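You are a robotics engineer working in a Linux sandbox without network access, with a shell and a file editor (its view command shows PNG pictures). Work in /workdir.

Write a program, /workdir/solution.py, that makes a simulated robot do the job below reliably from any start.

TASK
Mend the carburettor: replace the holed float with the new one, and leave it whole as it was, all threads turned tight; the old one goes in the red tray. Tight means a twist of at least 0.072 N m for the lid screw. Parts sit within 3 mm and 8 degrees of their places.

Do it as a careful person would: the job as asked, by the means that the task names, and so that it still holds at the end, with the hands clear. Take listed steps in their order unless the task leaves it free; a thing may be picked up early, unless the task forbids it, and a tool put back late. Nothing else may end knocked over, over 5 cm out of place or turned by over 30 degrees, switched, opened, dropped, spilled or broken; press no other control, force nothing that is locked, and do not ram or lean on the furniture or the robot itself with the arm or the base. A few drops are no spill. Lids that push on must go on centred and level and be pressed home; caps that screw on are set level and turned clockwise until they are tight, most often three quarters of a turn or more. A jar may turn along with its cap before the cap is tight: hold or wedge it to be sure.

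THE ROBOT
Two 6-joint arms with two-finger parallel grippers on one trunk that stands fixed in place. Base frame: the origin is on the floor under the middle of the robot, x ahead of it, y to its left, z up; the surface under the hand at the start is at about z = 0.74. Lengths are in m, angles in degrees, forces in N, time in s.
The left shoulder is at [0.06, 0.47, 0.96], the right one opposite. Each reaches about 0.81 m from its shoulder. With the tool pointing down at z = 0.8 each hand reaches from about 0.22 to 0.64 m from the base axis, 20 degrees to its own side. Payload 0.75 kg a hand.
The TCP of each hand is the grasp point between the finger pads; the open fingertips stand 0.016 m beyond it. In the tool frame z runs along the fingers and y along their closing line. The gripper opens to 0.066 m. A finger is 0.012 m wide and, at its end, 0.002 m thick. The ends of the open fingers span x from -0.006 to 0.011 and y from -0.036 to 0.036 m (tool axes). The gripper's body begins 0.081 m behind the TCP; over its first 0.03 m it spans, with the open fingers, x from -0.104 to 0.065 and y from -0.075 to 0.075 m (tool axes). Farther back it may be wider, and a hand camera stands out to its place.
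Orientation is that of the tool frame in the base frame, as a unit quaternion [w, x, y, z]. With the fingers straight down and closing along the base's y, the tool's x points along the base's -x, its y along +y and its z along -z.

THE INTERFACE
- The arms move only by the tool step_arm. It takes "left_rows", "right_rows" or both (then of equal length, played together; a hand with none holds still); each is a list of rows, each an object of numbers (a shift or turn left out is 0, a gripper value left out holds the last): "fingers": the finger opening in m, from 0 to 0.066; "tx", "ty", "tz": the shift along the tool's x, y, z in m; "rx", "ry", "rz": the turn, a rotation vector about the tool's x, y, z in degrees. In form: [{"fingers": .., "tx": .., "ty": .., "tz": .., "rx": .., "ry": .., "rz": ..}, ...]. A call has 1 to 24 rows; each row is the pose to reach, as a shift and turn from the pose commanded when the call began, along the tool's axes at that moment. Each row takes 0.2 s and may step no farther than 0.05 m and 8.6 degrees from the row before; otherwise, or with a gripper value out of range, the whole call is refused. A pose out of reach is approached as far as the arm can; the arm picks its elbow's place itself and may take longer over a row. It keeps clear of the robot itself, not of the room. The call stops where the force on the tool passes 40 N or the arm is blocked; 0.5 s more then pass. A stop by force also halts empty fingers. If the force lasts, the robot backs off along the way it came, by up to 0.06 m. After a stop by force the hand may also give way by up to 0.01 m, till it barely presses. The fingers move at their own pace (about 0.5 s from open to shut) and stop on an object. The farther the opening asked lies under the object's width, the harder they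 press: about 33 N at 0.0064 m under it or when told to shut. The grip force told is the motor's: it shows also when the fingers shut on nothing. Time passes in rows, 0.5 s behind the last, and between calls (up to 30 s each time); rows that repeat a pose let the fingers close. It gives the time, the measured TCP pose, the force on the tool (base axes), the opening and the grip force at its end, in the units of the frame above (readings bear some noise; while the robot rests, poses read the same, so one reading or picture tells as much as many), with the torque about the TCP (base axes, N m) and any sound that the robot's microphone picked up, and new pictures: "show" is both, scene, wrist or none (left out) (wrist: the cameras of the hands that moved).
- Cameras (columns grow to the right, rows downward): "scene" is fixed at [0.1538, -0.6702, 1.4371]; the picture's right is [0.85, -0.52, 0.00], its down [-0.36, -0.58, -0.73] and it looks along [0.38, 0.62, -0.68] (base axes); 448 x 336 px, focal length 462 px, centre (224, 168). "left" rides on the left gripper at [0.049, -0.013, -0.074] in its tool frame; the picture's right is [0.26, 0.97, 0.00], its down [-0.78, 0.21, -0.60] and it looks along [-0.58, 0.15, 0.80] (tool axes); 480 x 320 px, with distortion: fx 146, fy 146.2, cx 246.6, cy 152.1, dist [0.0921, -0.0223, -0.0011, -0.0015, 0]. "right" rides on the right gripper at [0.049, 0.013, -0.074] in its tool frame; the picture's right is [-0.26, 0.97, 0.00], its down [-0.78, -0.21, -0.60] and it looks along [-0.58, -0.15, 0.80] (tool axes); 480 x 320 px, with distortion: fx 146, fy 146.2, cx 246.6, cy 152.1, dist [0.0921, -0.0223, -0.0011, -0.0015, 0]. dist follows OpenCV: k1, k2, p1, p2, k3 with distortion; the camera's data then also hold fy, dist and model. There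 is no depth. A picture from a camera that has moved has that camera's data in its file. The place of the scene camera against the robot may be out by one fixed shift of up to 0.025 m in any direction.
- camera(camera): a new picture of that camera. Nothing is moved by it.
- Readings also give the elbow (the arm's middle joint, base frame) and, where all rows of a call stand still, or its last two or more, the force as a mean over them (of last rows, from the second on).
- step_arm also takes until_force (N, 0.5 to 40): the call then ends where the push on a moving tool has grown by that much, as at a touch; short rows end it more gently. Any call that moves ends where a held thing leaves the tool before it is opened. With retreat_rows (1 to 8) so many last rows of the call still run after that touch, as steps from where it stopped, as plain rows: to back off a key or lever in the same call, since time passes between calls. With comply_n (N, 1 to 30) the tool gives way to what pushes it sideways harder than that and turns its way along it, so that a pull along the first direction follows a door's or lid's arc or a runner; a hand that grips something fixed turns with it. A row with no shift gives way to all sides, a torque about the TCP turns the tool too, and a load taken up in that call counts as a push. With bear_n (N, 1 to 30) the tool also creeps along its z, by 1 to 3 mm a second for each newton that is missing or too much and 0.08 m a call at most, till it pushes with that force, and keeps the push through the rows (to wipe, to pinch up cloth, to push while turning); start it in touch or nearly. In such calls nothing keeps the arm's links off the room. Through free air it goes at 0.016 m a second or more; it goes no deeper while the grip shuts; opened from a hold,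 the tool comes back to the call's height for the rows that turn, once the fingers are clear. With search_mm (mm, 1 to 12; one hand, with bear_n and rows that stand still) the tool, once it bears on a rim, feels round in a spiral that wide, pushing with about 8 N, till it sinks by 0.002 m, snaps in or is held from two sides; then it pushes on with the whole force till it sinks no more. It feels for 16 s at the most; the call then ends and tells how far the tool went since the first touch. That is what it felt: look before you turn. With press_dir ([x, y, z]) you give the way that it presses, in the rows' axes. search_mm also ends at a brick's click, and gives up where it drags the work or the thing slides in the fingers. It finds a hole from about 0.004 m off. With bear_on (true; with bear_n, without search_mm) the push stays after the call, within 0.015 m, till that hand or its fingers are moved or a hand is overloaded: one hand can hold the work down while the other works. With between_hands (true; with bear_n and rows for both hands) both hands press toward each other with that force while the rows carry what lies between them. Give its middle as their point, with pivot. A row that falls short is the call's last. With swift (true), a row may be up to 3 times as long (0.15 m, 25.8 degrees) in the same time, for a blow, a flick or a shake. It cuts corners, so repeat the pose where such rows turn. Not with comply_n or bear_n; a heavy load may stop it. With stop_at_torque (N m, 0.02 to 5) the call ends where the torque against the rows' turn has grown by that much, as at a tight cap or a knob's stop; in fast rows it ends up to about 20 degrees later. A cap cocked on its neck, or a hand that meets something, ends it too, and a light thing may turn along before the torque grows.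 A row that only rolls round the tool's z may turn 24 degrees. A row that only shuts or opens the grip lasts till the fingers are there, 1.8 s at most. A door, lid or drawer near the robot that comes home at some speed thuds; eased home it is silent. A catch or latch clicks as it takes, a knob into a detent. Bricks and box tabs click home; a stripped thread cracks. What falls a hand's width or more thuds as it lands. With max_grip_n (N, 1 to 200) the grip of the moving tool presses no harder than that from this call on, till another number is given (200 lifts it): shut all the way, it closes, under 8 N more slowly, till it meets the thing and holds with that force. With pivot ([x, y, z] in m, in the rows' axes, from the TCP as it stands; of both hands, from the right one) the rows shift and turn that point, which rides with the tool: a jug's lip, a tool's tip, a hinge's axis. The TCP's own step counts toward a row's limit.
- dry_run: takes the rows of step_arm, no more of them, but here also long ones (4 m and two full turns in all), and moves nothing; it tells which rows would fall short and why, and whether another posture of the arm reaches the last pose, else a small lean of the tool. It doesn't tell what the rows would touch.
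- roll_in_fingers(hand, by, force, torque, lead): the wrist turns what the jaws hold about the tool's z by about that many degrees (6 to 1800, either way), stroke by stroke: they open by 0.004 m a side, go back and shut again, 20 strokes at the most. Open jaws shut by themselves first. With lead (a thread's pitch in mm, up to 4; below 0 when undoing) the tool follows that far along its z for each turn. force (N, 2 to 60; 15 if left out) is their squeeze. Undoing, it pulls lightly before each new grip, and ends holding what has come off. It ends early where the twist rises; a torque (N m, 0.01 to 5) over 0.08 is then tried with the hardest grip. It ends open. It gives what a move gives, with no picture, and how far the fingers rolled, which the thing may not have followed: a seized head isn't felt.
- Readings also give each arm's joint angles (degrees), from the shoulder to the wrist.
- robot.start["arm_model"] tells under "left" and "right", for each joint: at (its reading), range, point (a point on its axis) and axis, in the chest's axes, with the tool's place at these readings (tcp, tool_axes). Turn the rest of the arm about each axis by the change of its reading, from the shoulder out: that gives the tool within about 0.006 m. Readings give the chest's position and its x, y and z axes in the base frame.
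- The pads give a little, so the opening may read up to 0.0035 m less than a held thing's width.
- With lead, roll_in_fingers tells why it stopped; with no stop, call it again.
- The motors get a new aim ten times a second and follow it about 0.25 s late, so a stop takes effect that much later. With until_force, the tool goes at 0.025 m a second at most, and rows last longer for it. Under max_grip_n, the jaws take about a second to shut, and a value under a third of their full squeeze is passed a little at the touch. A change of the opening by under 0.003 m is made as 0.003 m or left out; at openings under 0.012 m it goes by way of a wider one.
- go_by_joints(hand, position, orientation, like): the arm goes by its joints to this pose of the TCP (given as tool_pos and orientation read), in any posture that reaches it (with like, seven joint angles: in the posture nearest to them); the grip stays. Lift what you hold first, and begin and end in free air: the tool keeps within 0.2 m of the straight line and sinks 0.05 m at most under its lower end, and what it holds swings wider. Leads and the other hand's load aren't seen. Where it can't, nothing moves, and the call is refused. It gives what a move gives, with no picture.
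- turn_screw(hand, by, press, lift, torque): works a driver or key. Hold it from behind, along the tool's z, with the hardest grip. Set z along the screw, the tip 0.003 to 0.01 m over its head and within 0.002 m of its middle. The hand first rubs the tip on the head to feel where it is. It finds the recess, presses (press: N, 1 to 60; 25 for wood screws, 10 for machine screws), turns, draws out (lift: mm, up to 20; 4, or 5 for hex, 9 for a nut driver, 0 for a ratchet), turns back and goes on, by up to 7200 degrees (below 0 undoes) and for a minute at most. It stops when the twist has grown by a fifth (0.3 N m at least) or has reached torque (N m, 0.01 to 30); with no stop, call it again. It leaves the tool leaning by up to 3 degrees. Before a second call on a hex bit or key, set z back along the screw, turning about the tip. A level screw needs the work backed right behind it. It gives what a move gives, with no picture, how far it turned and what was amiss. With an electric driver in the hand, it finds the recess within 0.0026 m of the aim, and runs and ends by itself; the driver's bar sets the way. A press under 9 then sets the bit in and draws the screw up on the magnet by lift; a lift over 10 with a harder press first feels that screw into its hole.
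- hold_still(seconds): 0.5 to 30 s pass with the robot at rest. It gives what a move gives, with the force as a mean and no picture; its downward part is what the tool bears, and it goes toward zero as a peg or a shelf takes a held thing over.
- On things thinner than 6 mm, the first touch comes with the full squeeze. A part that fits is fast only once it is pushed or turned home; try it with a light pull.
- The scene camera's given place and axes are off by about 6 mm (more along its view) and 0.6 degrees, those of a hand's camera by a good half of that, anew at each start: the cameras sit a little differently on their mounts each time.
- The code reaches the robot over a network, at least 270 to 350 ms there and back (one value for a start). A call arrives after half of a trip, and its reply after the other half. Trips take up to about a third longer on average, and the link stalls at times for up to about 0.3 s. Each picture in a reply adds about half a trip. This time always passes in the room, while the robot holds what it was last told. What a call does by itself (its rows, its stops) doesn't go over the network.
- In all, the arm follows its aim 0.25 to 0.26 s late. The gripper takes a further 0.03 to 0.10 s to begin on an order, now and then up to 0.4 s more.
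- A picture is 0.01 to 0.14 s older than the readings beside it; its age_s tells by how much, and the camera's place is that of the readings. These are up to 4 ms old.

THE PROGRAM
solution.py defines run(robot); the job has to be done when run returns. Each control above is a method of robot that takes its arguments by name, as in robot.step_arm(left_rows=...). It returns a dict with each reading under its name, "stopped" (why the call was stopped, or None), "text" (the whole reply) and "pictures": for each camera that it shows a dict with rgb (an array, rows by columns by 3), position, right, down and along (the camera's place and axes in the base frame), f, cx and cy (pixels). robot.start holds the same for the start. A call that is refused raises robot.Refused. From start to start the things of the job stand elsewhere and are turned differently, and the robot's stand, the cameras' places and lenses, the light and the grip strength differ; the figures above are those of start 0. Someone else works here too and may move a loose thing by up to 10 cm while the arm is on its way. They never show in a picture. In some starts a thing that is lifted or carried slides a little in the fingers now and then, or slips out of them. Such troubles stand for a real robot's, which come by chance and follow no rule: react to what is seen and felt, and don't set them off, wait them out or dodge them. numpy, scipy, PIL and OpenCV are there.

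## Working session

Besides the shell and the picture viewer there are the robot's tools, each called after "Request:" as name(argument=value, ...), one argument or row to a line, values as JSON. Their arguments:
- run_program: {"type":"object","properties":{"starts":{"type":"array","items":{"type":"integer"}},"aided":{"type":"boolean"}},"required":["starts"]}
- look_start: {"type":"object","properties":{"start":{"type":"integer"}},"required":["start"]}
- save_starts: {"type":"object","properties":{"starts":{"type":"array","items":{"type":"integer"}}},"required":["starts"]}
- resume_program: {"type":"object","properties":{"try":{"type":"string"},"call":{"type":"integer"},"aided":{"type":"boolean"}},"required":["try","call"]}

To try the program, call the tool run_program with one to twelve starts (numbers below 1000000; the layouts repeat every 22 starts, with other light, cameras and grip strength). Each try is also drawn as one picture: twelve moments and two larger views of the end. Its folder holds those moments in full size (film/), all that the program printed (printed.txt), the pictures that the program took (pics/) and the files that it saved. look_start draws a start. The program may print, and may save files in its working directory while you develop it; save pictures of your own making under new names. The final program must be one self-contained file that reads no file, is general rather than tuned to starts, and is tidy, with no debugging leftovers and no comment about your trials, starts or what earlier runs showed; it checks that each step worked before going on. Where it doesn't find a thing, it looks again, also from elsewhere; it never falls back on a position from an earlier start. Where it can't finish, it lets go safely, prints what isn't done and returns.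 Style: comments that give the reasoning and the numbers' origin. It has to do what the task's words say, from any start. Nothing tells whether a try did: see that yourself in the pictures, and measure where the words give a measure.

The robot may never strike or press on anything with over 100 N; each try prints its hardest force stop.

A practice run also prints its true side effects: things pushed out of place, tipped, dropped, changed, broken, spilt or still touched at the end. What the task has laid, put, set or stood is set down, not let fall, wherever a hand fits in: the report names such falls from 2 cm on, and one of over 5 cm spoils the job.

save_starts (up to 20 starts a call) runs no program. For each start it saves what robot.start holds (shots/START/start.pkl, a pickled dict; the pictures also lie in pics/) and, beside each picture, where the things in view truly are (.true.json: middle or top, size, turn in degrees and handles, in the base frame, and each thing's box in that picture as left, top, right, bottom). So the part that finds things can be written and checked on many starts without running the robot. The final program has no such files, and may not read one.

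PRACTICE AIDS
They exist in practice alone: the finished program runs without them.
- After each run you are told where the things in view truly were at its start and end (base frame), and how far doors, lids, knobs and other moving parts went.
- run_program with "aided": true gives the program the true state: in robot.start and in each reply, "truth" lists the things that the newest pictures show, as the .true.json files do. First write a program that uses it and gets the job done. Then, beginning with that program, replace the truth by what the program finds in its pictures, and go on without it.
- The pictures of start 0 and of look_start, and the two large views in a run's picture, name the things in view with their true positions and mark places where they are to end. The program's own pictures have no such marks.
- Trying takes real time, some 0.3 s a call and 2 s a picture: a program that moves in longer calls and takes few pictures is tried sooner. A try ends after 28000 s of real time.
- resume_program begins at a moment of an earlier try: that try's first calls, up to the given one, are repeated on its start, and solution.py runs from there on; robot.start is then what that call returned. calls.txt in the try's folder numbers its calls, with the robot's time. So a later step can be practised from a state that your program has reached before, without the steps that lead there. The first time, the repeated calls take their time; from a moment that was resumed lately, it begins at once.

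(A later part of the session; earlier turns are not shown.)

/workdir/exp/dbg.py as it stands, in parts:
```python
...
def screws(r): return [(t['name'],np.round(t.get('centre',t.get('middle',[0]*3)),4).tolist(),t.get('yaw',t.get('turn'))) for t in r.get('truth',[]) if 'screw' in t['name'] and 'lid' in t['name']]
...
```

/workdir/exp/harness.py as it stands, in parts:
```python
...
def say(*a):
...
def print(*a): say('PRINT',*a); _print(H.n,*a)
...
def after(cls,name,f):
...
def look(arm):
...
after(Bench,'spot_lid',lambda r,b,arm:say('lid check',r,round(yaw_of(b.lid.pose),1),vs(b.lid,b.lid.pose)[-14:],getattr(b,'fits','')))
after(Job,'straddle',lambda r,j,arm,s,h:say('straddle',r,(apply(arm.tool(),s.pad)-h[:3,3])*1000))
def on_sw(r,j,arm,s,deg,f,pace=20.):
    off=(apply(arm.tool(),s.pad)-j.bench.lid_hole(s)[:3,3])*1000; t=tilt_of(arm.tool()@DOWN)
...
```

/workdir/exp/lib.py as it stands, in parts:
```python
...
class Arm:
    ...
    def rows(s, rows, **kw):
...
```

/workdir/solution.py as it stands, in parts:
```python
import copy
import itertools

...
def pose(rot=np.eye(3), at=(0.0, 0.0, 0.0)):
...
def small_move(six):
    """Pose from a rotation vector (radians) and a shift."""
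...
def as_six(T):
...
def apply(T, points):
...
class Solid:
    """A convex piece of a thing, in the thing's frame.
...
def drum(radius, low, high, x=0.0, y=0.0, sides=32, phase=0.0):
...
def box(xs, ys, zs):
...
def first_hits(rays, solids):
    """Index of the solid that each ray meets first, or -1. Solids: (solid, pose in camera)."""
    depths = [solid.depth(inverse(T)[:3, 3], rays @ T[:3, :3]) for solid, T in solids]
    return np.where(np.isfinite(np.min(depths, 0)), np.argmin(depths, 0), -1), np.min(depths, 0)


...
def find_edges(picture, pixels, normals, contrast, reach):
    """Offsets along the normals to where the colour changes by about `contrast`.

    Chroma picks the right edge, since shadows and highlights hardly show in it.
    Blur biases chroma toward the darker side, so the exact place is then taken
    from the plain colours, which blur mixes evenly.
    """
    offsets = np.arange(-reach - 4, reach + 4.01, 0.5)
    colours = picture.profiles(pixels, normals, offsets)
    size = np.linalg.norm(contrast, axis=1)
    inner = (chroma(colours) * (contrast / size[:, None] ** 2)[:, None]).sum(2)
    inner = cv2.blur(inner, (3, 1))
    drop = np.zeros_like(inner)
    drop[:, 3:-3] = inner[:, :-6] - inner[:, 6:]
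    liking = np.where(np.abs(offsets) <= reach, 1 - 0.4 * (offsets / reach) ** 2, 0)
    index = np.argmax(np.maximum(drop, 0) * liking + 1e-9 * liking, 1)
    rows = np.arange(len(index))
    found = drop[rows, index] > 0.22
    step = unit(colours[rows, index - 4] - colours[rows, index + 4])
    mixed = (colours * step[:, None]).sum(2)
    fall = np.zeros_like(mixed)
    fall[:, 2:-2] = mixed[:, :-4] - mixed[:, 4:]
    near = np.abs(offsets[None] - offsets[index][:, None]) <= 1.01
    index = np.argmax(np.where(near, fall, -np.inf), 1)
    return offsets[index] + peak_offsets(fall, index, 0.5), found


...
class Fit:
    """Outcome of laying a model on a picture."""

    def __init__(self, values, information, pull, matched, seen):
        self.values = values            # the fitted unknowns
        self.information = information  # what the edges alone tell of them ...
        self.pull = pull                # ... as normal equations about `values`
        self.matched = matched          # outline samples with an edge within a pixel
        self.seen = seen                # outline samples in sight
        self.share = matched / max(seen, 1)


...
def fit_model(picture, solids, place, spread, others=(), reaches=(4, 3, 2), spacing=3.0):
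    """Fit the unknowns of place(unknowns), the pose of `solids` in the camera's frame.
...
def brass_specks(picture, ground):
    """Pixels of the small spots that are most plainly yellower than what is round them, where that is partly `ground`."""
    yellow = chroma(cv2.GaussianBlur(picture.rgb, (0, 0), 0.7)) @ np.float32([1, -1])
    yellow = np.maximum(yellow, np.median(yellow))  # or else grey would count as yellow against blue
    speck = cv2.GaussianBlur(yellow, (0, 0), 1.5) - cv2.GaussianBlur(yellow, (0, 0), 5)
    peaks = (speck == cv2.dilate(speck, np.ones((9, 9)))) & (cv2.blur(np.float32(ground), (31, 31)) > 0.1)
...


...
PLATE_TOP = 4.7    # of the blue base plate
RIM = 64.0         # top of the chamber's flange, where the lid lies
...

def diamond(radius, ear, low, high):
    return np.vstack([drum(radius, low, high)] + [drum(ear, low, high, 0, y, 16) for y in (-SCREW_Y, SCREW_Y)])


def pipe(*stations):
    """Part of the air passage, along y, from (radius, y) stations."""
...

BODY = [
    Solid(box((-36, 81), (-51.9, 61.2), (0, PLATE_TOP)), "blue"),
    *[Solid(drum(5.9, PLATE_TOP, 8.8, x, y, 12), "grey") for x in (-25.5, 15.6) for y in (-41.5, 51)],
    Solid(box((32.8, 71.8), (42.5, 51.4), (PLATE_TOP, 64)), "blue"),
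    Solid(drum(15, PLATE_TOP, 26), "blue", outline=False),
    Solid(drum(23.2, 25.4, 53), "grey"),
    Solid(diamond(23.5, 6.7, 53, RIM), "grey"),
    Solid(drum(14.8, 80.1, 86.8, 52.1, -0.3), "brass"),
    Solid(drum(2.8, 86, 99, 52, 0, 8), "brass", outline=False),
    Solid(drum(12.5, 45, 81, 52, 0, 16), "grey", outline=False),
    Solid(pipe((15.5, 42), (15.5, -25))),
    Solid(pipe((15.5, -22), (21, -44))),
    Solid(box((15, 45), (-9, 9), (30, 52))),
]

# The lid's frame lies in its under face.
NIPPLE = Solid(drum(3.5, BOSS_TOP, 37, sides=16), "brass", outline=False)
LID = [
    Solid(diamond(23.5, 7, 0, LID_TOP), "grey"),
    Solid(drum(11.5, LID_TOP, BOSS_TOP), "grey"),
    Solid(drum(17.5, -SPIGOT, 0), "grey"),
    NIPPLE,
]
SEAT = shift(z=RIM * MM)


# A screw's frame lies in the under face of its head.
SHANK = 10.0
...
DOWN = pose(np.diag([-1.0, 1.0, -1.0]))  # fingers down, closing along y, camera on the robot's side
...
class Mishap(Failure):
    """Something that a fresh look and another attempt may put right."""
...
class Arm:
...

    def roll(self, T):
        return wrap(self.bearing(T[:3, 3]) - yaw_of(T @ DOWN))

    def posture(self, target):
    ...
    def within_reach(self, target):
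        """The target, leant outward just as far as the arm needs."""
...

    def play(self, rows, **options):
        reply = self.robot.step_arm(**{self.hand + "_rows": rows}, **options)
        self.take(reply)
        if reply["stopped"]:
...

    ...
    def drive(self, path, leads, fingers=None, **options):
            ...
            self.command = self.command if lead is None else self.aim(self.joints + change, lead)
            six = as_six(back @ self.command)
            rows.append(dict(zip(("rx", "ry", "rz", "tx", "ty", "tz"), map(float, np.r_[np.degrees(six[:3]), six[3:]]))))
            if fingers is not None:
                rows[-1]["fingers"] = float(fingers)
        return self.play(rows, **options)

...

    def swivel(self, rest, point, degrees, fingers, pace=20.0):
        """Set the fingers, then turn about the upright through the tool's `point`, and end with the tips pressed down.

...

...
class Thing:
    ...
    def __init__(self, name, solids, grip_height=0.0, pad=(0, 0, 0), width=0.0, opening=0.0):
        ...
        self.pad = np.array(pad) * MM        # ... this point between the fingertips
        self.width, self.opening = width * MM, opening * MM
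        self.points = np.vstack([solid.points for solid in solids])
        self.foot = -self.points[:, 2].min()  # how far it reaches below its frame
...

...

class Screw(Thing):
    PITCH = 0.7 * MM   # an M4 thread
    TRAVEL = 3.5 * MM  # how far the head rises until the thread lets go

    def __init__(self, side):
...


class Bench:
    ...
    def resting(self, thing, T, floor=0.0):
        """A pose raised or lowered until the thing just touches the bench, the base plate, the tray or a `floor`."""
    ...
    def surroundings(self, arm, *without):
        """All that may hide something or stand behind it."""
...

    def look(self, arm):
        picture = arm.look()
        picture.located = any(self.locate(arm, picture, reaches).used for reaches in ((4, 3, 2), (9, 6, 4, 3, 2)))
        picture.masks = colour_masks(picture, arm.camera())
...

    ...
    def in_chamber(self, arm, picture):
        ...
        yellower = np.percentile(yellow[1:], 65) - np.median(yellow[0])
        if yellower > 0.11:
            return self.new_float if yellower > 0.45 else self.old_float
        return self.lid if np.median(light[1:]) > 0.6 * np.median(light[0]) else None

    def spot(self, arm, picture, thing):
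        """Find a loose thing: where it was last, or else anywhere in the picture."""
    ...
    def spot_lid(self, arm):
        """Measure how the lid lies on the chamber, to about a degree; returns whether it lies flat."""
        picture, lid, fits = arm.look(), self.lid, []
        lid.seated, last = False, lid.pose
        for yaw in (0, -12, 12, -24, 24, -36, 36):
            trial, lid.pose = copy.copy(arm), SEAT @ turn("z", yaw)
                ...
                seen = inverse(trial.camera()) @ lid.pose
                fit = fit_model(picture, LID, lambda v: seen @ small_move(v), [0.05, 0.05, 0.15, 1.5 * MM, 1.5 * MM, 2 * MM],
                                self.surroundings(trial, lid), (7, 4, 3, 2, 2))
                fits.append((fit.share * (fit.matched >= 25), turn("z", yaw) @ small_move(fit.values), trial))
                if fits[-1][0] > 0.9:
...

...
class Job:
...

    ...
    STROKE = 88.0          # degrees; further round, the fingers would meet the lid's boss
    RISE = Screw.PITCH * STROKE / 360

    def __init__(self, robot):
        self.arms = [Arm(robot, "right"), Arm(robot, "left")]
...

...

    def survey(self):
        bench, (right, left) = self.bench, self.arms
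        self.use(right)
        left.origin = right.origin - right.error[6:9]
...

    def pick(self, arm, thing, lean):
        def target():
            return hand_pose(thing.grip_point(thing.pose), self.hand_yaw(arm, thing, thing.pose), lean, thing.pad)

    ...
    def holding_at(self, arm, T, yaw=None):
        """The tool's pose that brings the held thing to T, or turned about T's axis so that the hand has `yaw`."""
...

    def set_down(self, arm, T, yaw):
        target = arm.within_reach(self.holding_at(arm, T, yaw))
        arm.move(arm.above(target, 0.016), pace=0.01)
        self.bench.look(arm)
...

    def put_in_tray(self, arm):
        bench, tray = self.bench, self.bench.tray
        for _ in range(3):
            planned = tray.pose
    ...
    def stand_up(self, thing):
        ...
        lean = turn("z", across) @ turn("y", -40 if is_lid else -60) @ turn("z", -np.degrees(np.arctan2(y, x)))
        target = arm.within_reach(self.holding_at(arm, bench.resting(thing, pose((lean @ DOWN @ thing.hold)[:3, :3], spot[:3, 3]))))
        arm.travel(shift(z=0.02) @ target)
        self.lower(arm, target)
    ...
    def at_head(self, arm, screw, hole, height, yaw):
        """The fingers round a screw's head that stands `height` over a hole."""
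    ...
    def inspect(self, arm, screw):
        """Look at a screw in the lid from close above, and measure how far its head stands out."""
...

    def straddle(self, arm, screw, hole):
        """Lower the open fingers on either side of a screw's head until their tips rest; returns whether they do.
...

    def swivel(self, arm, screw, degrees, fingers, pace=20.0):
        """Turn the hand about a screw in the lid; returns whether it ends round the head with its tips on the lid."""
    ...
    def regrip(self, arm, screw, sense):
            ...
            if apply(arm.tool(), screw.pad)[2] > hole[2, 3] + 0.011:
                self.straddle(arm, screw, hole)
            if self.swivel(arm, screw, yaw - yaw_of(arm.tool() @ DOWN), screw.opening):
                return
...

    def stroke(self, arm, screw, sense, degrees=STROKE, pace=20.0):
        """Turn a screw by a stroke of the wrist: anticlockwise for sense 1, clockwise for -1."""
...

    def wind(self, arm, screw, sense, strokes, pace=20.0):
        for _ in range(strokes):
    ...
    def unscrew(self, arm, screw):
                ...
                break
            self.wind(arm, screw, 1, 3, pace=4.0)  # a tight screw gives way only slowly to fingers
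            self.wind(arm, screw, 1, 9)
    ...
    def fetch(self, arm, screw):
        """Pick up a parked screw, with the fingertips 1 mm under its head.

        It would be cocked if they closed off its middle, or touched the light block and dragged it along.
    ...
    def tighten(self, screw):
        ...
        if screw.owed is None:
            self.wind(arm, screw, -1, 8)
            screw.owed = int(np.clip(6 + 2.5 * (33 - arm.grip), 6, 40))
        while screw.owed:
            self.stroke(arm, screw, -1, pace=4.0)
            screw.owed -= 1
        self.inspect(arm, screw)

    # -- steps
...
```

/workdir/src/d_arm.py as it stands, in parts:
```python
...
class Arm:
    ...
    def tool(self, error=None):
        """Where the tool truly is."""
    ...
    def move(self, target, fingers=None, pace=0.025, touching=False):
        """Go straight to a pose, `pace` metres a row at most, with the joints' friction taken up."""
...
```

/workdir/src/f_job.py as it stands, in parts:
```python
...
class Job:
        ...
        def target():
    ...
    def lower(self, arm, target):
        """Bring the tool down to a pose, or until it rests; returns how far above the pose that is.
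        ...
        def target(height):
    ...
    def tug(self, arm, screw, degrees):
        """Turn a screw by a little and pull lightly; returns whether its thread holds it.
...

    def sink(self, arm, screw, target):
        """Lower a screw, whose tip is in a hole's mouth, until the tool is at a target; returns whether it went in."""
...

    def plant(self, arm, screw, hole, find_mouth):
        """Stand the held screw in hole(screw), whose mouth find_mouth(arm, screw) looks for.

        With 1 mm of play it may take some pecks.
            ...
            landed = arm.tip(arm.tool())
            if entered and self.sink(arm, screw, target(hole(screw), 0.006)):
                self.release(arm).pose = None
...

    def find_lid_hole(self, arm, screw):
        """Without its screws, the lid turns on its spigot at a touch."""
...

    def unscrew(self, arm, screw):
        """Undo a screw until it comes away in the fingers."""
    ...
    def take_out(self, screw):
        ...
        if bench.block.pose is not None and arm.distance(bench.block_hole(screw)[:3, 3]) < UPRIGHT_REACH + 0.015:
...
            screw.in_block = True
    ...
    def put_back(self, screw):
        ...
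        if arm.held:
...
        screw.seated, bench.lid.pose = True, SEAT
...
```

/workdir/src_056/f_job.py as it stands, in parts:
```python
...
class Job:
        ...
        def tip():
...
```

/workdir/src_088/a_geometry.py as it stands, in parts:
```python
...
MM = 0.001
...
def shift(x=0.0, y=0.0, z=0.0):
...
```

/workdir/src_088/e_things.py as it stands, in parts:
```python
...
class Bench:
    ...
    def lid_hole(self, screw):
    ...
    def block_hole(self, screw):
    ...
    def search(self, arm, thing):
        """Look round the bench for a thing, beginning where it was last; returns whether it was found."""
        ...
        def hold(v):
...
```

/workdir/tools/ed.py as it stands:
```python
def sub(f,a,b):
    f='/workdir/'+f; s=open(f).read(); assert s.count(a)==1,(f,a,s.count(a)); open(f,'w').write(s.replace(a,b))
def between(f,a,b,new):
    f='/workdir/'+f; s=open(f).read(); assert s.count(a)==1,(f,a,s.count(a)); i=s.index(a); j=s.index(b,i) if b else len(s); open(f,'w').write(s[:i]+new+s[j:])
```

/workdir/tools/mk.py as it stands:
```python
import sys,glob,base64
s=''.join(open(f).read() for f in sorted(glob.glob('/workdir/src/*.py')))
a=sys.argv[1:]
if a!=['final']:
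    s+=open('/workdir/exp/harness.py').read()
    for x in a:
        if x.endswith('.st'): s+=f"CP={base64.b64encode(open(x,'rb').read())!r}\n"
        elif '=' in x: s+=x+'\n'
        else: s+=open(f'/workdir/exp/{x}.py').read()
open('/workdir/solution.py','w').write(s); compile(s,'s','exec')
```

View /workdir/view/a.png

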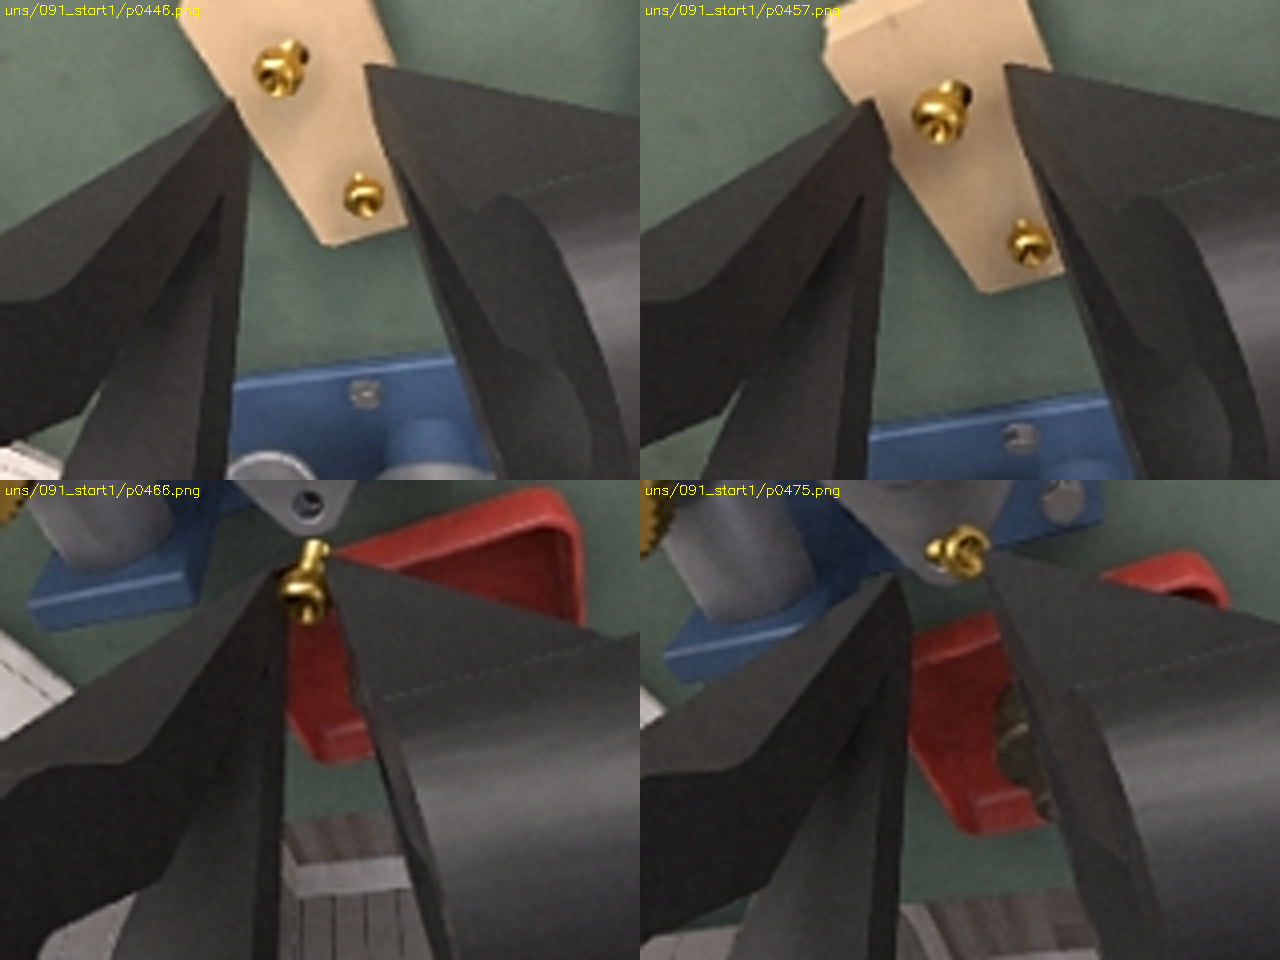

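```bash
cd /workdir; cat > /tmp/e.py <<'E'
from ed import *
J='src/f_job.py'
between(J,'    def sink(','    def plant(','')
sub(J,'''    def plant(self, arm, screw, hole, find_mouth):
        """Stand the held screw in hole(screw), whose mouth find_mouth(arm, screw) looks for.
''','''    def plant(self, arm, screw, find_mouth, sink):
        """Bring the held screw's tip into the hole that `find_mouth` looks for, and let go if `sink` gets it in.
''')
sub(J,'if entered and self.sink(arm, screw, target(hole(screw), 0.006)):','if entered and sink(arm, screw, target):')
sub(J,'''    def find_lid_hole(''','''    def sink_in_block(self, arm, screw, target):
        """Let go with only its tip in the wide hole, a screw settles upright. Pushed deeper, it stays cocked."""
        return self.lower(arm, target(self.bench.block_hole(screw), 0.003)) < MM

    def find_lid_hole(''')
sub(J,'''    def unscrew(''','''    def sink_in_thread(self, arm, screw, target):
        """Beside the thread the tip stands 3 mm higher, and the screw would fall over if let go.

        Its hold is known only to 2 mm in height, though, so in the end the thread itself has to tell.
        """
        goal, push = target(self.bench.lid_hole(screw), 0.006), 0.0
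        for _ in range(3):
            # The shank draws a turned lid back until the tip is over the thread, against the friction of both.
            way = arm.tip(goal) - arm.tip(arm.tool())
            if abs(way[0]) < 1.5 * MM or way[2] > -1.2 * MM:
                break
            push += 0.7 * way[0]
            arm.move(shift(x=push, z=MM) @ goal, pace=0.002, touching=True)
        return self.lower(arm, goal) < 3 * MM and self.tug(arm, screw, -30)

    def unscrew(''')
sub(J,'self.plant(arm, screw, bench.block_hole, self.find_block_hole)','self.plant(arm, screw, self.find_block_hole, self.sink_in_block)')
sub(J,'self.plant(arm, screw, bench.lid_hole, self.find_lid_hole)','self.plant(arm, screw, self.find_lid_hole, self.sink_in_thread)')
E
./py /tmp/e.py; python tools/mk.py runs/076_start1/cp07_306.st SIDE=1 NC=16 cyc
cat > tools/cy.sh <<'E'
grep -E "===== |tug -30|z 6[0-9].0|z 59|z [2-8].0|PRINT|!!|lid check|screw True|hold .*screw" $1 | cut -c13-190 | sed 's/  */ /g; s/down to z//; s/ fz.*//; s/hold.*true y[^ ]*//; s/screw True.*true y[^ ]*/S/; s/\]* *true y.*//; s/lid check True/lid/; s/\.0 off//; s/\(tug -30 [A-Za-z]*\).*/\1/' | tr '\n' '|' | sed 's/=====/\n/g; s/  */ /g'
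E
```

```text
(no output)
```

Request:
resume_program(
  try="076_start1",
  call=306,
  aided=true,
)

```text
start 1: the program ran to its end; ended at 2709 s after 1064 calls; force stops 0; side effects: none; picture: runs/092_start1/film.png
truly, at the start (base frame, m): new float middle [0.557, 0.128, 0.766], turned -132.0 degrees; float chamber lid middle [0.483, -0.09, 0.821], turned -90.0 degrees; red tray top [0.468, 0.036, 0.744], turned 7.0 degrees; cross screwdriver middle [0.407, -0.251, 0.755], turned 80.0 degrees; screw block middle [0.483, -0.251, 0.746], turned -81.0 degrees; red tray middle [0.468, 0.036, 0.751], turned -173.0 degrees; finned head middle [0.398, -0.45, 0.755], turned -90.0 degrees; new barrel middle [0.556, -0.465, 0.778], turned -90.0 degrees; carburettor leaflet middle [0.752, -0.12, 0.873], turned -74.0 degrees
truly, at the end (base frame, m): float chamber lid middle [0.483, -0.09, 0.821], turned -90.0 degrees; lid screw middle [0.471, -0.279, 0.751], turned -109.0 degrees; lid screw middle [0.476, -0.243, 0.751], turned 93.0 degrees; holed float middle [0.477, 0.038, 0.77], turned -78.0 degrees; red tray top [0.468, 0.036, 0.744], turned 7.0 degrees; screw block middle [0.474, -0.26, 0.746], turned -97.0 degrees; cross screwdriver middle [0.407, -0.251, 0.755], turned 80.0 degrees; finned head middle [0.398, -0.45, 0.755], turned -90.0 degrees; new barrel middle [0.556, -0.465, 0.778], turned -90.0 degrees; new piston middle [0.483, -0.575, 0.762], turned -90.0 degrees; carburettor leaflet middle [0.752, -0.12, 0.873], turned -74.0 degrees; black plug cap middle [0.568, -0.575, 0.761], turned -90.0 degrees; red tray middle [0.468, 0.036, 0.751], turned -173.0 degrees; head nut middle [0.326, -0.56, 0.754], turned -90.0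 degrees; small parts board middle [0.353, -0.685, 0.751], turned -90.0 degrees
1370 DONE
```

```bash
cd /workdir; bash tools/cy.sh runs/092_start1/log.txt
```

```text
 
 in 0| S t0| S t0| S t0| S t0| lid -0.3 | t4| 65 [0.4 0.4 0.8]| 61 [ 0.3 -0. 2. ]| tug -30 True| 
 out 0| t5| 8 [-1.4 -1. 2.7]| 7 [-0.6 -0.6 3.8]| t5| 8 [-1.3 -1. 0.4]| 7 [-1.5 -1. -0.4]| 
 in 1| S t0| S t0| S t0| S t0| lid 0.3 | t2| 65 [0.5 0.3 0.7]| 61 [0.1 0.1 2. ]| tug -30 True| 
 out 1| t2| 8 [-1.9 -1.3 0.2]| 7 [-1.9 -1. -0.1]| 
 in 2| S t0| 16.1 off [-1.3 -0.8 0.5]| S t0| S t0| S t0| S t0| S t0| lid -1.0 | t7| 65 [1.1 0.4 1.1]| 64 [2.8 0.4 2.2]| 64 [ 2.6 -0.2 0.6]| 61 [0.2 0.2 2.5]| tug -30 True| 
 out 2| t2| 8 [-2.3 -0.8 -0.5]| 7 [-1.8 -0.5 0.1]| 
 in 3| S t0| 16.2 off [-1.7 -0.5 -0.7]| S t0| S t0| S t0| S t0| S t0| S t0| lid -0.4 | t7| 65 [0.4 0.4 0.1]| 61 [0.6 0.9 4. ]| 59 [0.2 0.5 3.7]| tug -30 True| 
 out 3| t2| 8 [-1.9 -0.8 3.4]| t2| 8 [-1.5 -0.5 -0.1]| 7 [-1.6 -0.5 -0.2]| 
 in 4| S t0| 16.1 off [-1.3 -0.5 0.2]| S t0| S t0| S t0| S t0| S t0| lid -1.0 | t5| 65 [0.2 0.5 0.6]| 61 [0.5 0. 2.8]| tug -30 True| 
 out 4| t5| 8 [-2.4 -0.5 3.1]| 7 [-1.6 -0.4 0.5]| 
 in 5| S t0| S t0| 16.1 off [-2.4 -1.4 -0.5]| S t0| S t0| S t0| lid -3.0 | t7| 65 [0.5 0.7 1.4]| 64 [2.4 0.4 2.2]| 61 [0.5 0.5 4.9]| 59 [1.4 1.7 6.8]| tug -30 False| lid -3.2 | t6| 65 [-0.2 0.2 0.4]| 61 [0.4 0.4 2.8]| tug -30 True| 
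 out 5| t3| 8 [-2.8 -0.3 3.6]| t3| 8 [-1.4 -0.2 0.1]| 7 [-1.6 0.1 0. ]| 
 in 6| S t0| S t0| S t0| S t0| S t0| S t0| lid -0.3 | t4| 65 [ 0.3 0.3 -0.4]| 61 [0.6 0.3 1.9]| tug -30 True| 
 out 6| t2| 8 [-2.2 -0.5 1.1]| 7 [-3.1 -1.6 -0. ]| 
 in 7| S t0| S t0| S t0| S t0| lid 4.5 | t7| 65 [0.3 0.4 1.1]| 64 [-1.1 0.2 -0.5]| 61 [0.3 0.3 2.5]| tug -30 True| 
 out 7| t2| 8 [-2.1 -0.6 3.5]| t2| 8 [-1.4 -0.7 0.2]| 7 [-1.1 -1. -0.2]| 
 in 8| S t0| S t0| S t0| S t0| S t0| S t0| lid -0.7 | t4| 65 [0.8 0.4 1.2]| 61 [0.2 0.1 2.4]| tug -30 True| 
 out 8| t3| 8 [-2.2 -0.8 0.4]| 7 [-2.5 -1. -0.8]| 
 in 9| S t0| 16.1 off [-2.2 -1. -0.3]| S t0| S t0| S t0| S t0| S t0| S t0| lid -2.7 | t7| 65 [1.1 1. 1.3]| 64 [2.1 0.1 0.3]| 61 [ 0.5 -0. 2.5]| tug -30 True| 
 out 9| t3| 
 in 10| S t0| S t0| S t0| S t0| S t0| lid -0.3 | t3| 65 [0.3 0.7 1.2]| 61 [0.7 0.5 2.4]| tug -30 True| 
 out 10| t3| t3| 8 [-0.4 -0.5 0.2]| 7 [-0.9 -0.6 -0.6]| 
 in 11| S t0| S t0| lid -0.3 | t2| 65 [ 0.3 -0. 0.1]| 61 [0.3 0.1 2.2]| tug -30 True| 
 out 11| t2| 8 [-2. -1.3 -0.8]| 7 [-1.6 -1.1 -0.1]| 
 in 12| S t0| S t0| S t0| S t0| S t0| S t0| S t0| lid 3.6 | t7| 65 [2.3 2. 5.5]| 63 [3.1 2.4 7.2]| lid 2.0 | t7| 65 [2.3 0.3 0.4]| 61 [1.7 1. 1.6]| tug -30 True| 
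 out 12| t2| 8 [-2.6 -0.9 3.3]| t2| 8 [-1.4 -0.6 0.1]| 7 [-1.2 -1. 0.9]| 
 in 13| S t0| S t0| S t0| S t0| S t0| S t0| 16.2 off [-0.9 -0.2 -0.7]| S t0| lid 0.4 | t3| 65 [2.8 2.5 5. ]| 63 [3.3 3. 7. ]| lid 0.2 | t3| 65 [-0.4 0.4 1.9]| 61 [0.7 0.5 4.6]| 59 [1.3 0.5 4.1]| tug -30 True| 
 out 13| t2| 8 [-1.8 -0.6 0.4]| 7 [-2. -0.7 -0.4]| 
 in 14| S t0| S t0| S t0| S t0| S t0| S t0| S t0| lid -0.3 | t11| 65 [0.2 1.6 4.6]| 63 [1.6 1.9 6.3]| lid -3.7 | t8| 65 [-0.4 -0. 1.3]| 64 [2.8 0.1 2.1]| 64 [3.1 0.1 0.7]| 61 [1. 0.7 1.7]| tug -30 True| 
 out 14| t2| 8 [-1.7 -0.7 0.4]| 7 [-1.4 -1. 0.8]| 
 in 15| S t0| S t0| S t0| 16.2 off [-1.6 -0.7 -0.7]| S t0| S t0| S t0| S t0| lid -0.7 | t4| 65 [1.2 1.2 5.1]| 63 [2.1 1.2 6.9]| lid -3.2 | t4| 65 [ 0.2 -0.2 0.6]| 64 [ 2.6 -0. -0.1]| 61 [ 1.3 -0.1 2.8]| tug -30 True| 
 out 15| t3| 8 [-2.5 -1.1 3.4]| t3| 8 [-1.2 -1.2 -0.3]| 7 [-0.4 -1. 0.5]|
```

```bash
cd /workdir; cat > tools/t23.py <<'E'
import re,glob,sys,numpy as np
for f in sorted(glob.glob(f'runs/{sys.argv[1]}*/log.txt')):
    s=open(f).read(); out=[]
    for m in re.finditer(r'===== (?:9|10) .*?(?======|DONE|$)',s,re.S):
        w=re.findall(r'wound (\S+).*true y(\S+)',m[0]); l=re.findall(r'lift (\S+) exp.*ERR \[(.*?)\] true y(\S+)',m[0])
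        if w and l: out.append((w[-1][0],(float(w[-1][1])-float(l[-1][2]))%360,l[-1][0]))
    print(f.split('/')[1],*out, s.strip().split('\n')[-1][:12])
E
./py tools/t23.py 088; ls exp; sed -n '/===== 9/,/===== 10/p' runs/088_start92/log.txt | cut -c1-150
```

```text
088_start100 ('29.1', 9.0, '-0.8') ('28.9', 5.0, '0.4')  677   1642 
088_start101 ('25.7', 10.0, '-0.8') ('26.1', 9.0, '0.0')  597   1513 
088_start102 ('27.7', 25.0, '-0.6') ('28.3', 17.0, '0.0')  596   1565 
088_start103 ('33.4', 11.0, '-0.8') ('33.5', 6.0, '1.0')  497   1114 
088_start105 ('32.6', 7.0, '-1.4') ('32.8', 4.0, '0.0')  548   1294 
088_start88 ('33.0', 5.0, '-0.4') ('33.3', 4.0, '-0.2')  516   1212 
088_start92 ('32.7', 5.0, '-0.2') ('32.6', 4.0, '0.6')  529   1191 
088_start93 ('26.6', 12.0, '-1.2') ('25.7', 13.0, '0.2')  605   1502 
088_start94 ('21.3', 11.0, '-0.2') ('21.5', 10.0, '-0.2')  666   1796 
088_start95 ('27.3', 8.0, '-1.4') ('26.7', 7.0, '0.0')  679   1702 
088_start97 ('32.8', 7.0, '-1.2') ('33.0', 7.0, '0.0')  521   1183 
088_start99 ('26.0', 10.0, '-0.4') ('26.0', 7.0, '0.4')  585   1485 
bear.py
cyc.py
dbg.py
drop.py
e1.py
e10.py
e11.py
e12.py
e13.py
e14.py
e15.py
e16.py
e17.py
e18.py
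e19.py
e2.py
e20.py
e21.py
e22.py
e22base.py
e23.py
e24.py
e25.py
e26.py
e27.py
e28.py
e29.py
e3.py
e30.py
e31.py
e32.py
e33.py
e4.py
e5.py
e6.py
e7.py
e8.py
e9.py
harness.py
harness_052.py
harness_053.py
ik.py
lib.py
lidx.py
n1.py
n2.py
n3.py
n4.py
n5.py
peek.py
pk.py
ring.py
sb.py
sd.py
strn.py
vdrive.py
 356    747  ===== 9 tighten the right screw
 360    753  look r [  0.5 -27.3 102.1] yaw 90 lean 2.8 101/105 True corr [0.2 0.2 0.1] 0.1
 360    753  lift 3.2 expected 3.2 right screw est [  0.  -31.   69.5] y0 t0 ERR [ 0.   0.  -0.5] true y-121 t0
 360    753  > wind right right screw -1 17
 361    756   down to z 70.7 off [0.  0.1 0.3] fz 0.5 elbow 82
 361    756   lowered -1.7
 361    756   straddle True [0.  0.1 2. ]
 399    847  look r [ -1.7 -25.4 101.5] yaw 90 lean 2.6 102/104 True corr [-0.2  0.1  0.1] 0.1
 399    847  lift 0.2 expected 0.3 right screw est [  0.  -31.   66.5] y0 t0 ERR [ 0.   0.  -0.5] true y-170 t0
 399    847  > wind right right screw -1 8
 400    851   down to z 70.7 off [-1.5  0.7  0.3] fz 2.9 elbow 82
 400    851   lowered -1.7
 400    851   straddle True [-1.5  0.7  2. ]
 417    890     wound 32.7 right screw est [  0.  -31.   66.3] y0 t0 ERR [0.  0.  0.3] true y-105 t0
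 433    948  look r [ -1.2 -27.4 103.4] yaw 90 lean 2.9 99/103 True corr [-0.2 -0.   0.2] 0.1
 433    948  lift -0.2 expected 0.0 right screw est [  0.  -31.   66.1] y0 t0 ERR [0.  0.  0.1] true y-110 t0
 433    948     sw open 31 ok 31 xy [0.6 1.4] z [1.7 1.9 2.1 2.2] tilt [0.7 1.1]
 433    948     sw shut 31 ok 31 xy [0.6 1.4] z [1.6 1.8 2.  2.1] tilt [0.5 0.8]
 433    948  ===== 10 tighten the left screw
```

```bash
cd /workdir; cp -r src src_092; cat exp/strn.py exp/sd.py exp/sb.py exp/bear.py | head -150; awk 'length>120{print FILENAME": "FNR": "length}' src/*.py
```

```text
def run(robot):
    robot=Counted(robot)
    job,k0,H.n,H.origin=loads(base64.b64decode(CP),robot); H.n=N0
    for a in job.arms: a.take(robot.start); a.command=a.aim(a.joints,np.zeros(6))
    s=job.bench.screws[SIDE>0]; s.in_block=False; s.pose=None; job.arm=s.arm
    try: job.persist(job.put_back,s); say('DONE')
    except (Failure,robot.Refused) as e: say('FAILED',repr(e))
traced(Job,'straighten')
def td(robot,A,pic=None,scene=False):
    r=robot.camera(camera=A.hand); p=Picture(r['pictures'][A.hand])
    if pic: keep(pic,A,p)
    if scene:
        r=robot.camera(camera='scene'); cv2.imwrite(pic+'_scene.png',r['pictures']['scene']['rgb'][:,:,::-1])
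    out=[]
    for t in r['truth']:
        if 'driver' in t['name'] and 'centre' in t:
            q=((np.array(t['centre'])-A.origin)*1000).round(0)
            out.append(f"{q} {t['size']} y{t['yaw']} t{t['tilt']} {t['foot_top_z']} h{((np.array(t['handles'][0])-A.origin)*1000).round(0)}")
    print('  ',pic,show(A.tool()),round(A.opening*1000,1),A.grip,A.force,A.reply.get('sound') or '',' | '.join(out))
    return p
def find_tip(pic,mount,depth):
    M=inverse(mount); light=pic.rgb.mean(2)
    dark=1-light/cv2.morphologyEx(cv2.GaussianBlur(light,(0,0),.8),cv2.MORPH_CLOSE,np.ones((1,13)))
    yellow=(chroma(pic.rgb)[...,1]<-.4)
    c=int(round(pic.project(apply(M,[0,0,depth]))[0])); r0=int(pic.project(apply(M,[0,0,depth-.12]))[1])
    top=np.nonzero(yellow[:r0+20,c-3:c+4].sum(1)>=4)[0]
    r=top[0]-3; rows=[];cols=[];str_=[]
    while r>2:
        w=cv2.blur(dark[r:r+1,c-7:c+8],(3,1))[0] if not rows else cv2.blur(dark[r:r+1,c-7:c+8],(3,1))[0]*(np.abs(np.arange(-7,8))<=1)
        c+=int(np.argmax(w))-7
        d=np.maximum(dark[r,c-4:c+5]-.02,0); s=d.sum()
        if len(rows)>3 and s<.45*np.median(str_):
            end=r+(.45*np.median(str_)-s)/(str_[-1]-s); break
        rows.append(r);cols.append(c+d@np.arange(-4,5)/s);str_.append(s); r-=1
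    line=np.polyfit(rows,cols,1); px=np.array([np.polyval(line,end+1.1),end+1.1])
    ray=mount[:3,:3]@pic.rays(px); tip=mount[:3,3]+ray*(depth-mount[2,3])/ray[2]
    print('   tip px',px,len(rows),round(np.median(str_),2),tip*1000)
    return tip
import functools
BLOCK=[Solid(np.vstack([box((-35,35),(-13.5,13.5),(0,12)),box((-32.5,32.5),(-16,16),(0,12))]),'wood')]
SCREW=[Solid(np.vstack([drum(4.1,0,2.8,sides=24),ring(3,4.9,sides=24)]),'brass'),Solid(drum(2.2,-10,0,sides=16),'brass')]
_op=outline_points
def fit_screw(A,pic,z=.0145):
    global outline_points
    M=inverse(A.mount); H=lambda v:shift(.003,0,z)@shift(v[0],v[1],v[2])@turn('y',np.degrees(v[3]))@shift(z=.002)@DOWN
    outline_points=functools.partial(_op,spacing=1.0)
    g=fit_model(pic,SCREW,lambda v:M@H(v),[.002,.0003,.001,.1],[],reaches=(3,2,2)); outline_points=_op
    print('   screw',g.matched,g.seen,g.values[:3]*1000,np.degrees(g.values[3]).round(1),'tip',apply(H(g.values),[0,0,-.01])*1000)
    return H(g.values)
def fit_block(A,pic,B0,H=None):
    C=inverse(A.camera()); sc=[(s,inverse(A.mount)@H) for s in SCREW] if H is not None else []
    f=fit_model(pic,BLOCK,lambda v:C@B0@small_move(v),[.003,.003,.1,.004,.004,.002],A.fingers()+sc)
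    return B0@small_move(f.values),f
def tr(robot,A,pic=None):
    r=robot.camera(camera=A.hand); p=Picture(r['pictures'][A.hand])
    if pic: keep(pic,A,p)
    out=[]
    for t in r['truth']:
        if ('lid' in t['name'] or 'block' in t['name']) and 'centre' in t:
            q=((np.array(t['centre'])-A.origin)*1000).round(0)
            out.append(f"{t['name'][-5:]} {q} y{t['yaw']} t{t['tilt']}")
    print('  ',pic,(apply(A.tool(),[3*MM,0,14*MM])*1000).round(1),round(A.opening*1000,1),A.reply.get('sound') or '',' | '.join(out))
    return p

def run(robot):
    robot=Counted(robot); job=Job(robot); arm=job.arms[0]; b=job.bench
    job.use(arm)
    rng=np.random.default_rng(1)
    for screw in b.screws:
        hole=b.lid_hole(screw); job.inspect(arm,screw)
        for k in range(8):
            T=job.at_head(arm,screw,hole,[.03,.014][k%2],-90*arm.side)
            arm.move(T,pace=[.003,.006][k//4]); say('vert',k,arm.miss(T)[3:]*1000)
        for bear in (0,.35,.7):
            Arm.BEAR=bear; job.inspect(arm,screw); job.straddle(arm,screw,hole); out=[]
            for k in range(6):
                for deg,f in ((-90*arm.side+44-yaw_of(arm.tool()@DOWN),.014),(-88,0)):
                    arm.swivel(screw.pad,hole[:3,3],deg,f)
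                    out.append(np.r_[(apply(arm.tool(),screw.pad)-hole[:3,3])*1000,tilt_of(arm.tool()@DOWN)])
            out=np.array(out); print('BEAR',bear,screw.name,'z',out[:,2],'xy',np.linalg.norm(out[:,:2],axis=1),'tilt',out[:,3])
    job.free_hand()
    for k in range(20): print()
src/b_vision.py: 292: 122
src/d_arm.py: 244: 121
src/e_things.py: 274: 125
src/f_job.py: 345: 132
```

```bash
cd /workdir; cat > /tmp/e.py <<'E'
from ed import *
G,V,M,A,T,J=('src/'+n+'.py' for n in 'a_geometry b_vision c_models d_arm e_things f_job'.split())
sub(G,'import copy\n','''"""Mend the carburettor: screws out, lid off, holed float into the red tray, new float in, lid on, screws tight.

The parts need the fingers within a millimetre, while the arms' readings are off by a centimetre
or so. Each hand camera is therefore first located by its own fingers, and from then on every
picture corrects the arm's pose by the outline of the carburettor, which is bolted down.

The screws are turned by their heads, between the fingertips, which also carry them and stand
them back in their holes. Lengths are in metres unless they are marked as mm, angles in degrees.
"""

import copy
''')
sub(V,'''    """Pixels of the small spots that are most plainly yellower than what is round them, where that is partly `ground`."""''',
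'''    """Pixels of the small spots that are most plainly yellower than what is round them, on or beside `ground`."""''')
sub(V,'''    """Index of the solid that each ray meets first, or -1. Solids: (solid, pose in camera)."""''',
'''    """Index (or -1) and depth of the solid that each ray meets first. Solids: (solid, pose in the camera's frame)."""''')
sub(V,'''    found = drop[rows, index] > 0.22
''','''    found = drop[rows, index] > 0.22  # blur and poor light may leave only a quarter of the contrast
''')
sub(V,'''    """Outcome of laying a model on a picture."""
''','''    """Outcome of laying a model on a picture. A true one matches well over 0.6 of its outline, a false one less."""
''')
sub(M,'''SEAT = shift(z=RIM * MM)


# A screw''','''SEAT = shift(z=RIM * MM)

# A screw''')
between(M,'BODY = [','# The lid\'s frame','''BODY = [
    Solid(box((-36, 81), (-51.9, 61.2), (0, PLATE_TOP)), "blue"),      # base plate, and its bolts
    *[Solid(drum(5.9, PLATE_TOP, 8.8, x, y, 12), "grey") for x in (-25.5, 15.6) for y in (-41.5, 51)],
    Solid(box((32.8, 71.8), (42.5, 51.4), (PLATE_TOP, 64)), "blue"),   # bracket
    Solid(drum(15, PLATE_TOP, 26), "blue", outline=False),             # post under the chamber
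    Solid(drum(23.2, 25.4, 53), "grey"),                               # chamber, and its flange
    Solid(diamond(23.5, 6.7, 53, RIM), "grey"),
    Solid(drum(14.8, 80.1, 86.8, 52.1, -0.3), "brass"),                # cap, its cable guide, and its tower
    Solid(drum(2.8, 86, 99, 52, 0, 8), "brass", outline=False),
    Solid(drum(12.5, 45, 81, 52, 0, 16), "grey", outline=False),
    Solid(pipe((15.5, 42), (15.5, -25))),                              # air passage, and its web to the chamber
    Solid(pipe((15.5, -22), (21, -44))),
    Solid(box((15, 45), (-9, 9), (30, 52))),
]

''')
sub(M,'''def diamond(radius, ear, low, high):
''','''def diamond(radius, ear, low, high):
    """The shape of the lid and the flange: a disc with an ear round each screw."""
''')
sub(A,'''            six = as_six(back @ self.command)
            rows.append(dict(zip(("rx", "ry", "rz", "tx", "ty", "tz"), map(float, np.r_[np.degrees(six[:3]), six[3:]]))))
''','''            six = as_six(back @ self.command)
            six[:3] = np.degrees(six[:3])
            rows.append(dict(zip(("rx", "ry", "rz", "tx", "ty", "tz"), six.tolist())))
''')
sub(A,'''    def roll(self, T):
''','''    def roll(self, T):
        """How far the hand at a pose is turned from the line of the arm."""
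''')
sub(A,'''    def play(self, rows, **options):
''','''    def play(self, rows, **options):
        """Every move goes through here, so that a slip is noticed at once."""
''')
sub(T,'''                fit = fit_model(picture, LID, lambda v: seen @ small_move(v), [0.05, 0.05, 0.15, 1.5 * MM, 1.5 * MM, 2 * MM],
                                self.surroundings(trial, lid), (7, 4, 3, 2, 2))
''','''                fit = fit_model(picture, LID, lambda v: seen @ small_move(v), spread,
                                self.surroundings(trial, lid), (7, 4, 3, 2, 2))
''')
sub(T,'''        picture, lid, fits = arm.look(), self.lid, []
''','''        picture, lid, fits = arm.look(), self.lid, []
        spread = [0.05, 0.05, 0.15, 1.5 * MM, 1.5 * MM, 2 * MM]
''')
sub(T,'''        if yellower > 0.11:
''','''        if yellower > 0.11:  # bare metal gives about 0, the tarnished float 0.2, the new one over 0.5
''')
sub(T,'''        self.width, self.opening = width * MM, opening * MM
''','''        self.width = width * MM              # of the part that is gripped
        self.opening = opening * MM          # of the fingers on their way down to it
''')
sub(T,'''class Screw(Thing):
''','''class Screw(Thing):
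    """A lid screw, on the robot's left (side 1) or right (-1) of the chamber."""

''')
sub(T,'''    def look(self, arm):
''','''    def look(self, arm):
        """Take a picture, and learn from it where the arm is and where the bench is bare."""
''')
sub(J,'''        target = arm.within_reach(self.holding_at(arm, bench.resting(thing, pose((lean @ DOWN @ thing.hold)[:3, :3], spot[:3, 3]))))
''','''        tilted = bench.resting(thing, pose((lean @ DOWN @ thing.hold)[:3, :3], spot[:3, 3]))
        target = arm.within_reach(self.holding_at(arm, tilted))
''')
between(J,'    def straddle(','    def swivel(','')
sub(J,'''                self.straddle(arm, screw, hole)
''','''                # Only 2.8 mm of the head are straight-sided, and touch gives the height better than sight does.
                self.lower(arm, self.at_head(arm, screw, hole, 0, -90 * arm.side))
''')
sub(J,'''    def survey(self):
''','''    def survey(self):
        """Find the carburettor, the tray, the new float and, if it is in sight, the block for the screws."""
''')
sub(J,'''    def pick(self, arm, thing, lean):
''','''    def pick(self, arm, thing, lean):
        """Pick up an upright thing, and look on the way down whether it is still there."""
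''')
sub(J,'''    def set_down(self, arm, T, yaw):
''','''    def set_down(self, arm, T, yaw):
        """Lower the held thing to a pose until it rests, and let go."""
''')
sub(J,'''    def put_in_tray(self, arm):
''','''    def put_in_tray(self, arm):
        """Stand the held float in the tray, wherever that is by now."""
''')
sub(J,'''        """Pick up a parked screw, with the fingertips 1 mm under its head.
''','''        """Pick up a parked screw, with the fingertips just under its head.
''')
sub(J,'''            self.wind(arm, screw, -1, 8)
            screw.owed = int(np.clip(6 + 2.5 * (33 - arm.grip), 6, 40))
        while screw.owed:
            self.stroke(arm, screw, -1, pace=4.0)
            screw.owed -= 1
        self.inspect(arm, screw)
''','''            self.wind(arm, screw, -1, 8)  # 1.4 mm of thread: the gap that may be left, and what sight errs by
            # The wrist cannot feel 0.072 N m, so the twist goes by the angle past the seat: at about 0.003 N m
            # a degree, 35 degrees leave a margin. The pads slip at 0.085 N m under a grip of 33 N, and at 0.053
            # under 20 N. Each slow stroke then still takes the screw along by 1 or 0.35 degrees.
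            screw.owed = int(np.clip(10 + 3.5 * (33 - arm.grip), 10, 60))
        while screw.owed:
            self.stroke(arm, screw, -1, pace=self.SLOW)
            screw.owed -= 1
        if not any(self.inspect(arm, screw) < 1.2 * MM for _ in range(3)):
            screw.owed = None
            raise Mishap(f"the {screw.name}'s head is not down on the lid")
''')
sub(J,'self.wind(arm, screw, 1, 3, pace=4.0)','self.wind(arm, screw, 1, 3, pace=self.SLOW)')
sub(J,'''    RISE = Screw.PITCH * STROKE / 360
''','''    RISE = Screw.PITCH * STROKE / 360
    FAST, SLOW = 20.0, 4.0  # degrees of a stroke in each row
''')
sub(J,'def swivel(self, arm, screw, degrees, fingers, pace=20.0)','def swivel(self, arm, screw, degrees, fingers, pace=FAST)')
sub(J,'degrees=STROKE, pace=20.0)','degrees=STROKE, pace=FAST)')
sub(J,'strokes, pace=20.0)','strokes, pace=FAST)')
sub(A,'def swivel(self, rest, point, degrees, fingers, pace=20.0)','def swivel(self, rest, point, degrees, fingers, pace)')
sub('exp/harness.py',"after(Job,'straddle',lambda r,j,arm,s,h:say('straddle',r,(apply(arm.tool(),s.pad)-h[:3,3])*1000))\n",'')
E
./py /tmp/e.py; awk 'length>120{print FILENAME": "FNR": "length}' src/*.py; python tools/mk.py final
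cat > tools/unused.py <<'E'
import ast,re,collections
s=open('/workdir/solution.py').read(); t=ast.parse(s)
used=collections.Counter()
for n in ast.walk(t):
    if isinstance(n,ast.Name) and isinstance(n.ctx,ast.Load): used[n.id]+=1
    if isinstance(n,ast.Attribute) and isinstance(n.ctx,ast.Load): used[n.attr]+=1
for n in ast.walk(t):
    if isinstance(n,(ast.FunctionDef,ast.ClassDef)) and not used[n.name] and n.name!='__init__': print('def',n.name)
    if isinstance(n,ast.Attribute) and isinstance(n.ctx,ast.Store) and not used[n.attr]: print('attr',n.attr)
    if isinstance(n,ast.Name) and isinstance(n.ctx,ast.Store) and not used[n.id] and n.id!='_': print('name',n.id)
    if isinstance(n,ast.FunctionDef):
        loc={x.id for x in ast.walk(n) if isinstance(x,ast.Name) and isinstance(x.ctx,ast.Load)}
        for x in ast.walk(n):
            if isinstance(x,ast.Name) and isinstance(x.ctx,ast.Store) and x.id not in loc and x.id!='_': print('local',n.name,x.id)
        for a in n.args.args:
            if a.arg not in loc and a.arg!='self': print('arg',n.name,a.arg)
E
python tools/unused.py; python tools/mk.py
```

```text
def run
```

```bash
cd /workdir; cat > tools/t24.py <<'E'
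import re,glob,sys,numpy as np
for f in sorted(glob.glob('runs/*/log.txt')):
    n=int(f.split('/')[1][:3])
    if n<int(sys.argv[1]): continue
    s=open(f).read(); out=[]
    for k in (1,9,2,10):
        m=re.search(rf'===== {k} .*?(?======|DONE|$)',s,re.S)
        if m: out.append(' '.join(re.findall(r' lift (\S+) exp',m[0])))
    if len(out)>2: print(f.split('/')[1],' | '.join(out))
E
./py tools/t24.py 68
```

```text
068_start29 -0.8 1.6 | 4.0 0.6 -0.4 | 0.0 1.0 2.6 | 3.8 1.0 0.2 0.2
068_start3 -0.6 1.6 | 3.4 -0.4 -1.2 | 0.4 2.4 | None None None
068_start36 -1.2 1.0 | 3.0 0.0 -1.2 | 0.2 1.4 | 4.0 0.4 0.0
068_start5 -0.8 2.0 | 3.0 0.0 -1.4 | 1.0 | 4.8 1.0 0.8 0.0 0.8
076_start10 -1.2 1.2 2.4 | 2.8 0.2 -1.0 | 0.0 0.6 3.2 | 4.0 0.4 0.0
076_start16 -0.2 2.0 | 3.8 -0.4 -1.0 | 0.4 2.0 | 5.0 0.4 0.0
076_start2 -0.4 2.4 | 4.0 1.0 -0.2 0.0 | -0.6 0.4 2.0 | 3.4 0.2 -0.6 -0.8
076_start3 -0.2 1.6 | 3.2 0.0 -1.0 | 0.6 3.0 | 4.8 1.0 0.2 0.2
076_start32 -1.0 1.4 | 3.2 0.2 -0.8 -1.0 -0.8 | 0.2 0.8 3.4 3.4 3.2 | 4.2 0.4 0.2
076_start8 -0.8 -0.8 1.8 | 3.2 3.0 0.2 -0.6 | 0.6 1.8 | 4.6 1.4 0.4 0.2
088_start100 -0.2 1.8 | 2.6 0.8 0.2 -0.8 | 0.4 1.8 | 4.0 1.2 0.8 0.8 0.6 0.4
088_start101 -0.6 1.4 | 3.2 0.2 -0.8 | 0.2 0.0 2.8 | 4.2 0.6 0.0
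088_start102 -1.4 1.6 | 3.4 0.0 -0.6 | 0.2 1.6 | 3.6 0.4 0.0
088_start103 0.6 1.2 2.2 | 4.8 -0.2 -0.8 | 1.0 | 3.8 0.6 1.0
088_start105 -1.6 0.8 3.0 | 2.8 0.6 -1.4 | 0.0 1.4 | 4.0 0.4 0.0
088_start88 0.4 2.0 | 3.6 0.6 -0.4 | 0.4 2.6 4.4 | 4.2 0.8 0.0 -0.2
088_start92 0.0 1.8 | 3.2 0.2 -0.2 | 0.6 2.8 | 3.4 1.0 0.6 0.6
088_start93 -0.6 0.4 2.0 | 2.8 0.0 -1.2 | 0.2 1.2 | 4.6 0.8 0.6 0.2
088_start94 0.0 1.8 | 3.2 0.0 -0.2 | 0.0 0.2 1.8 | 3.8 0.4 -0.2
088_start95 -1.0 1.8 | 2.2 0.8 0.8 -0.4 -0.4 -1.4 | 0.4 0.2 0.2 2.8 | 3.8 0.4 0.0
088_start97 -0.4 1.6 | 2.4 0.8 0.0 -1.2 | -0.2 2.6 | 4.0 0.8 0.2 0.0
088_start99 -0.4 0.2 2.0 | 3.8 -0.6 -0.4 | 0.6 1.4 | 4.2 1.0 0.6 0.4
```

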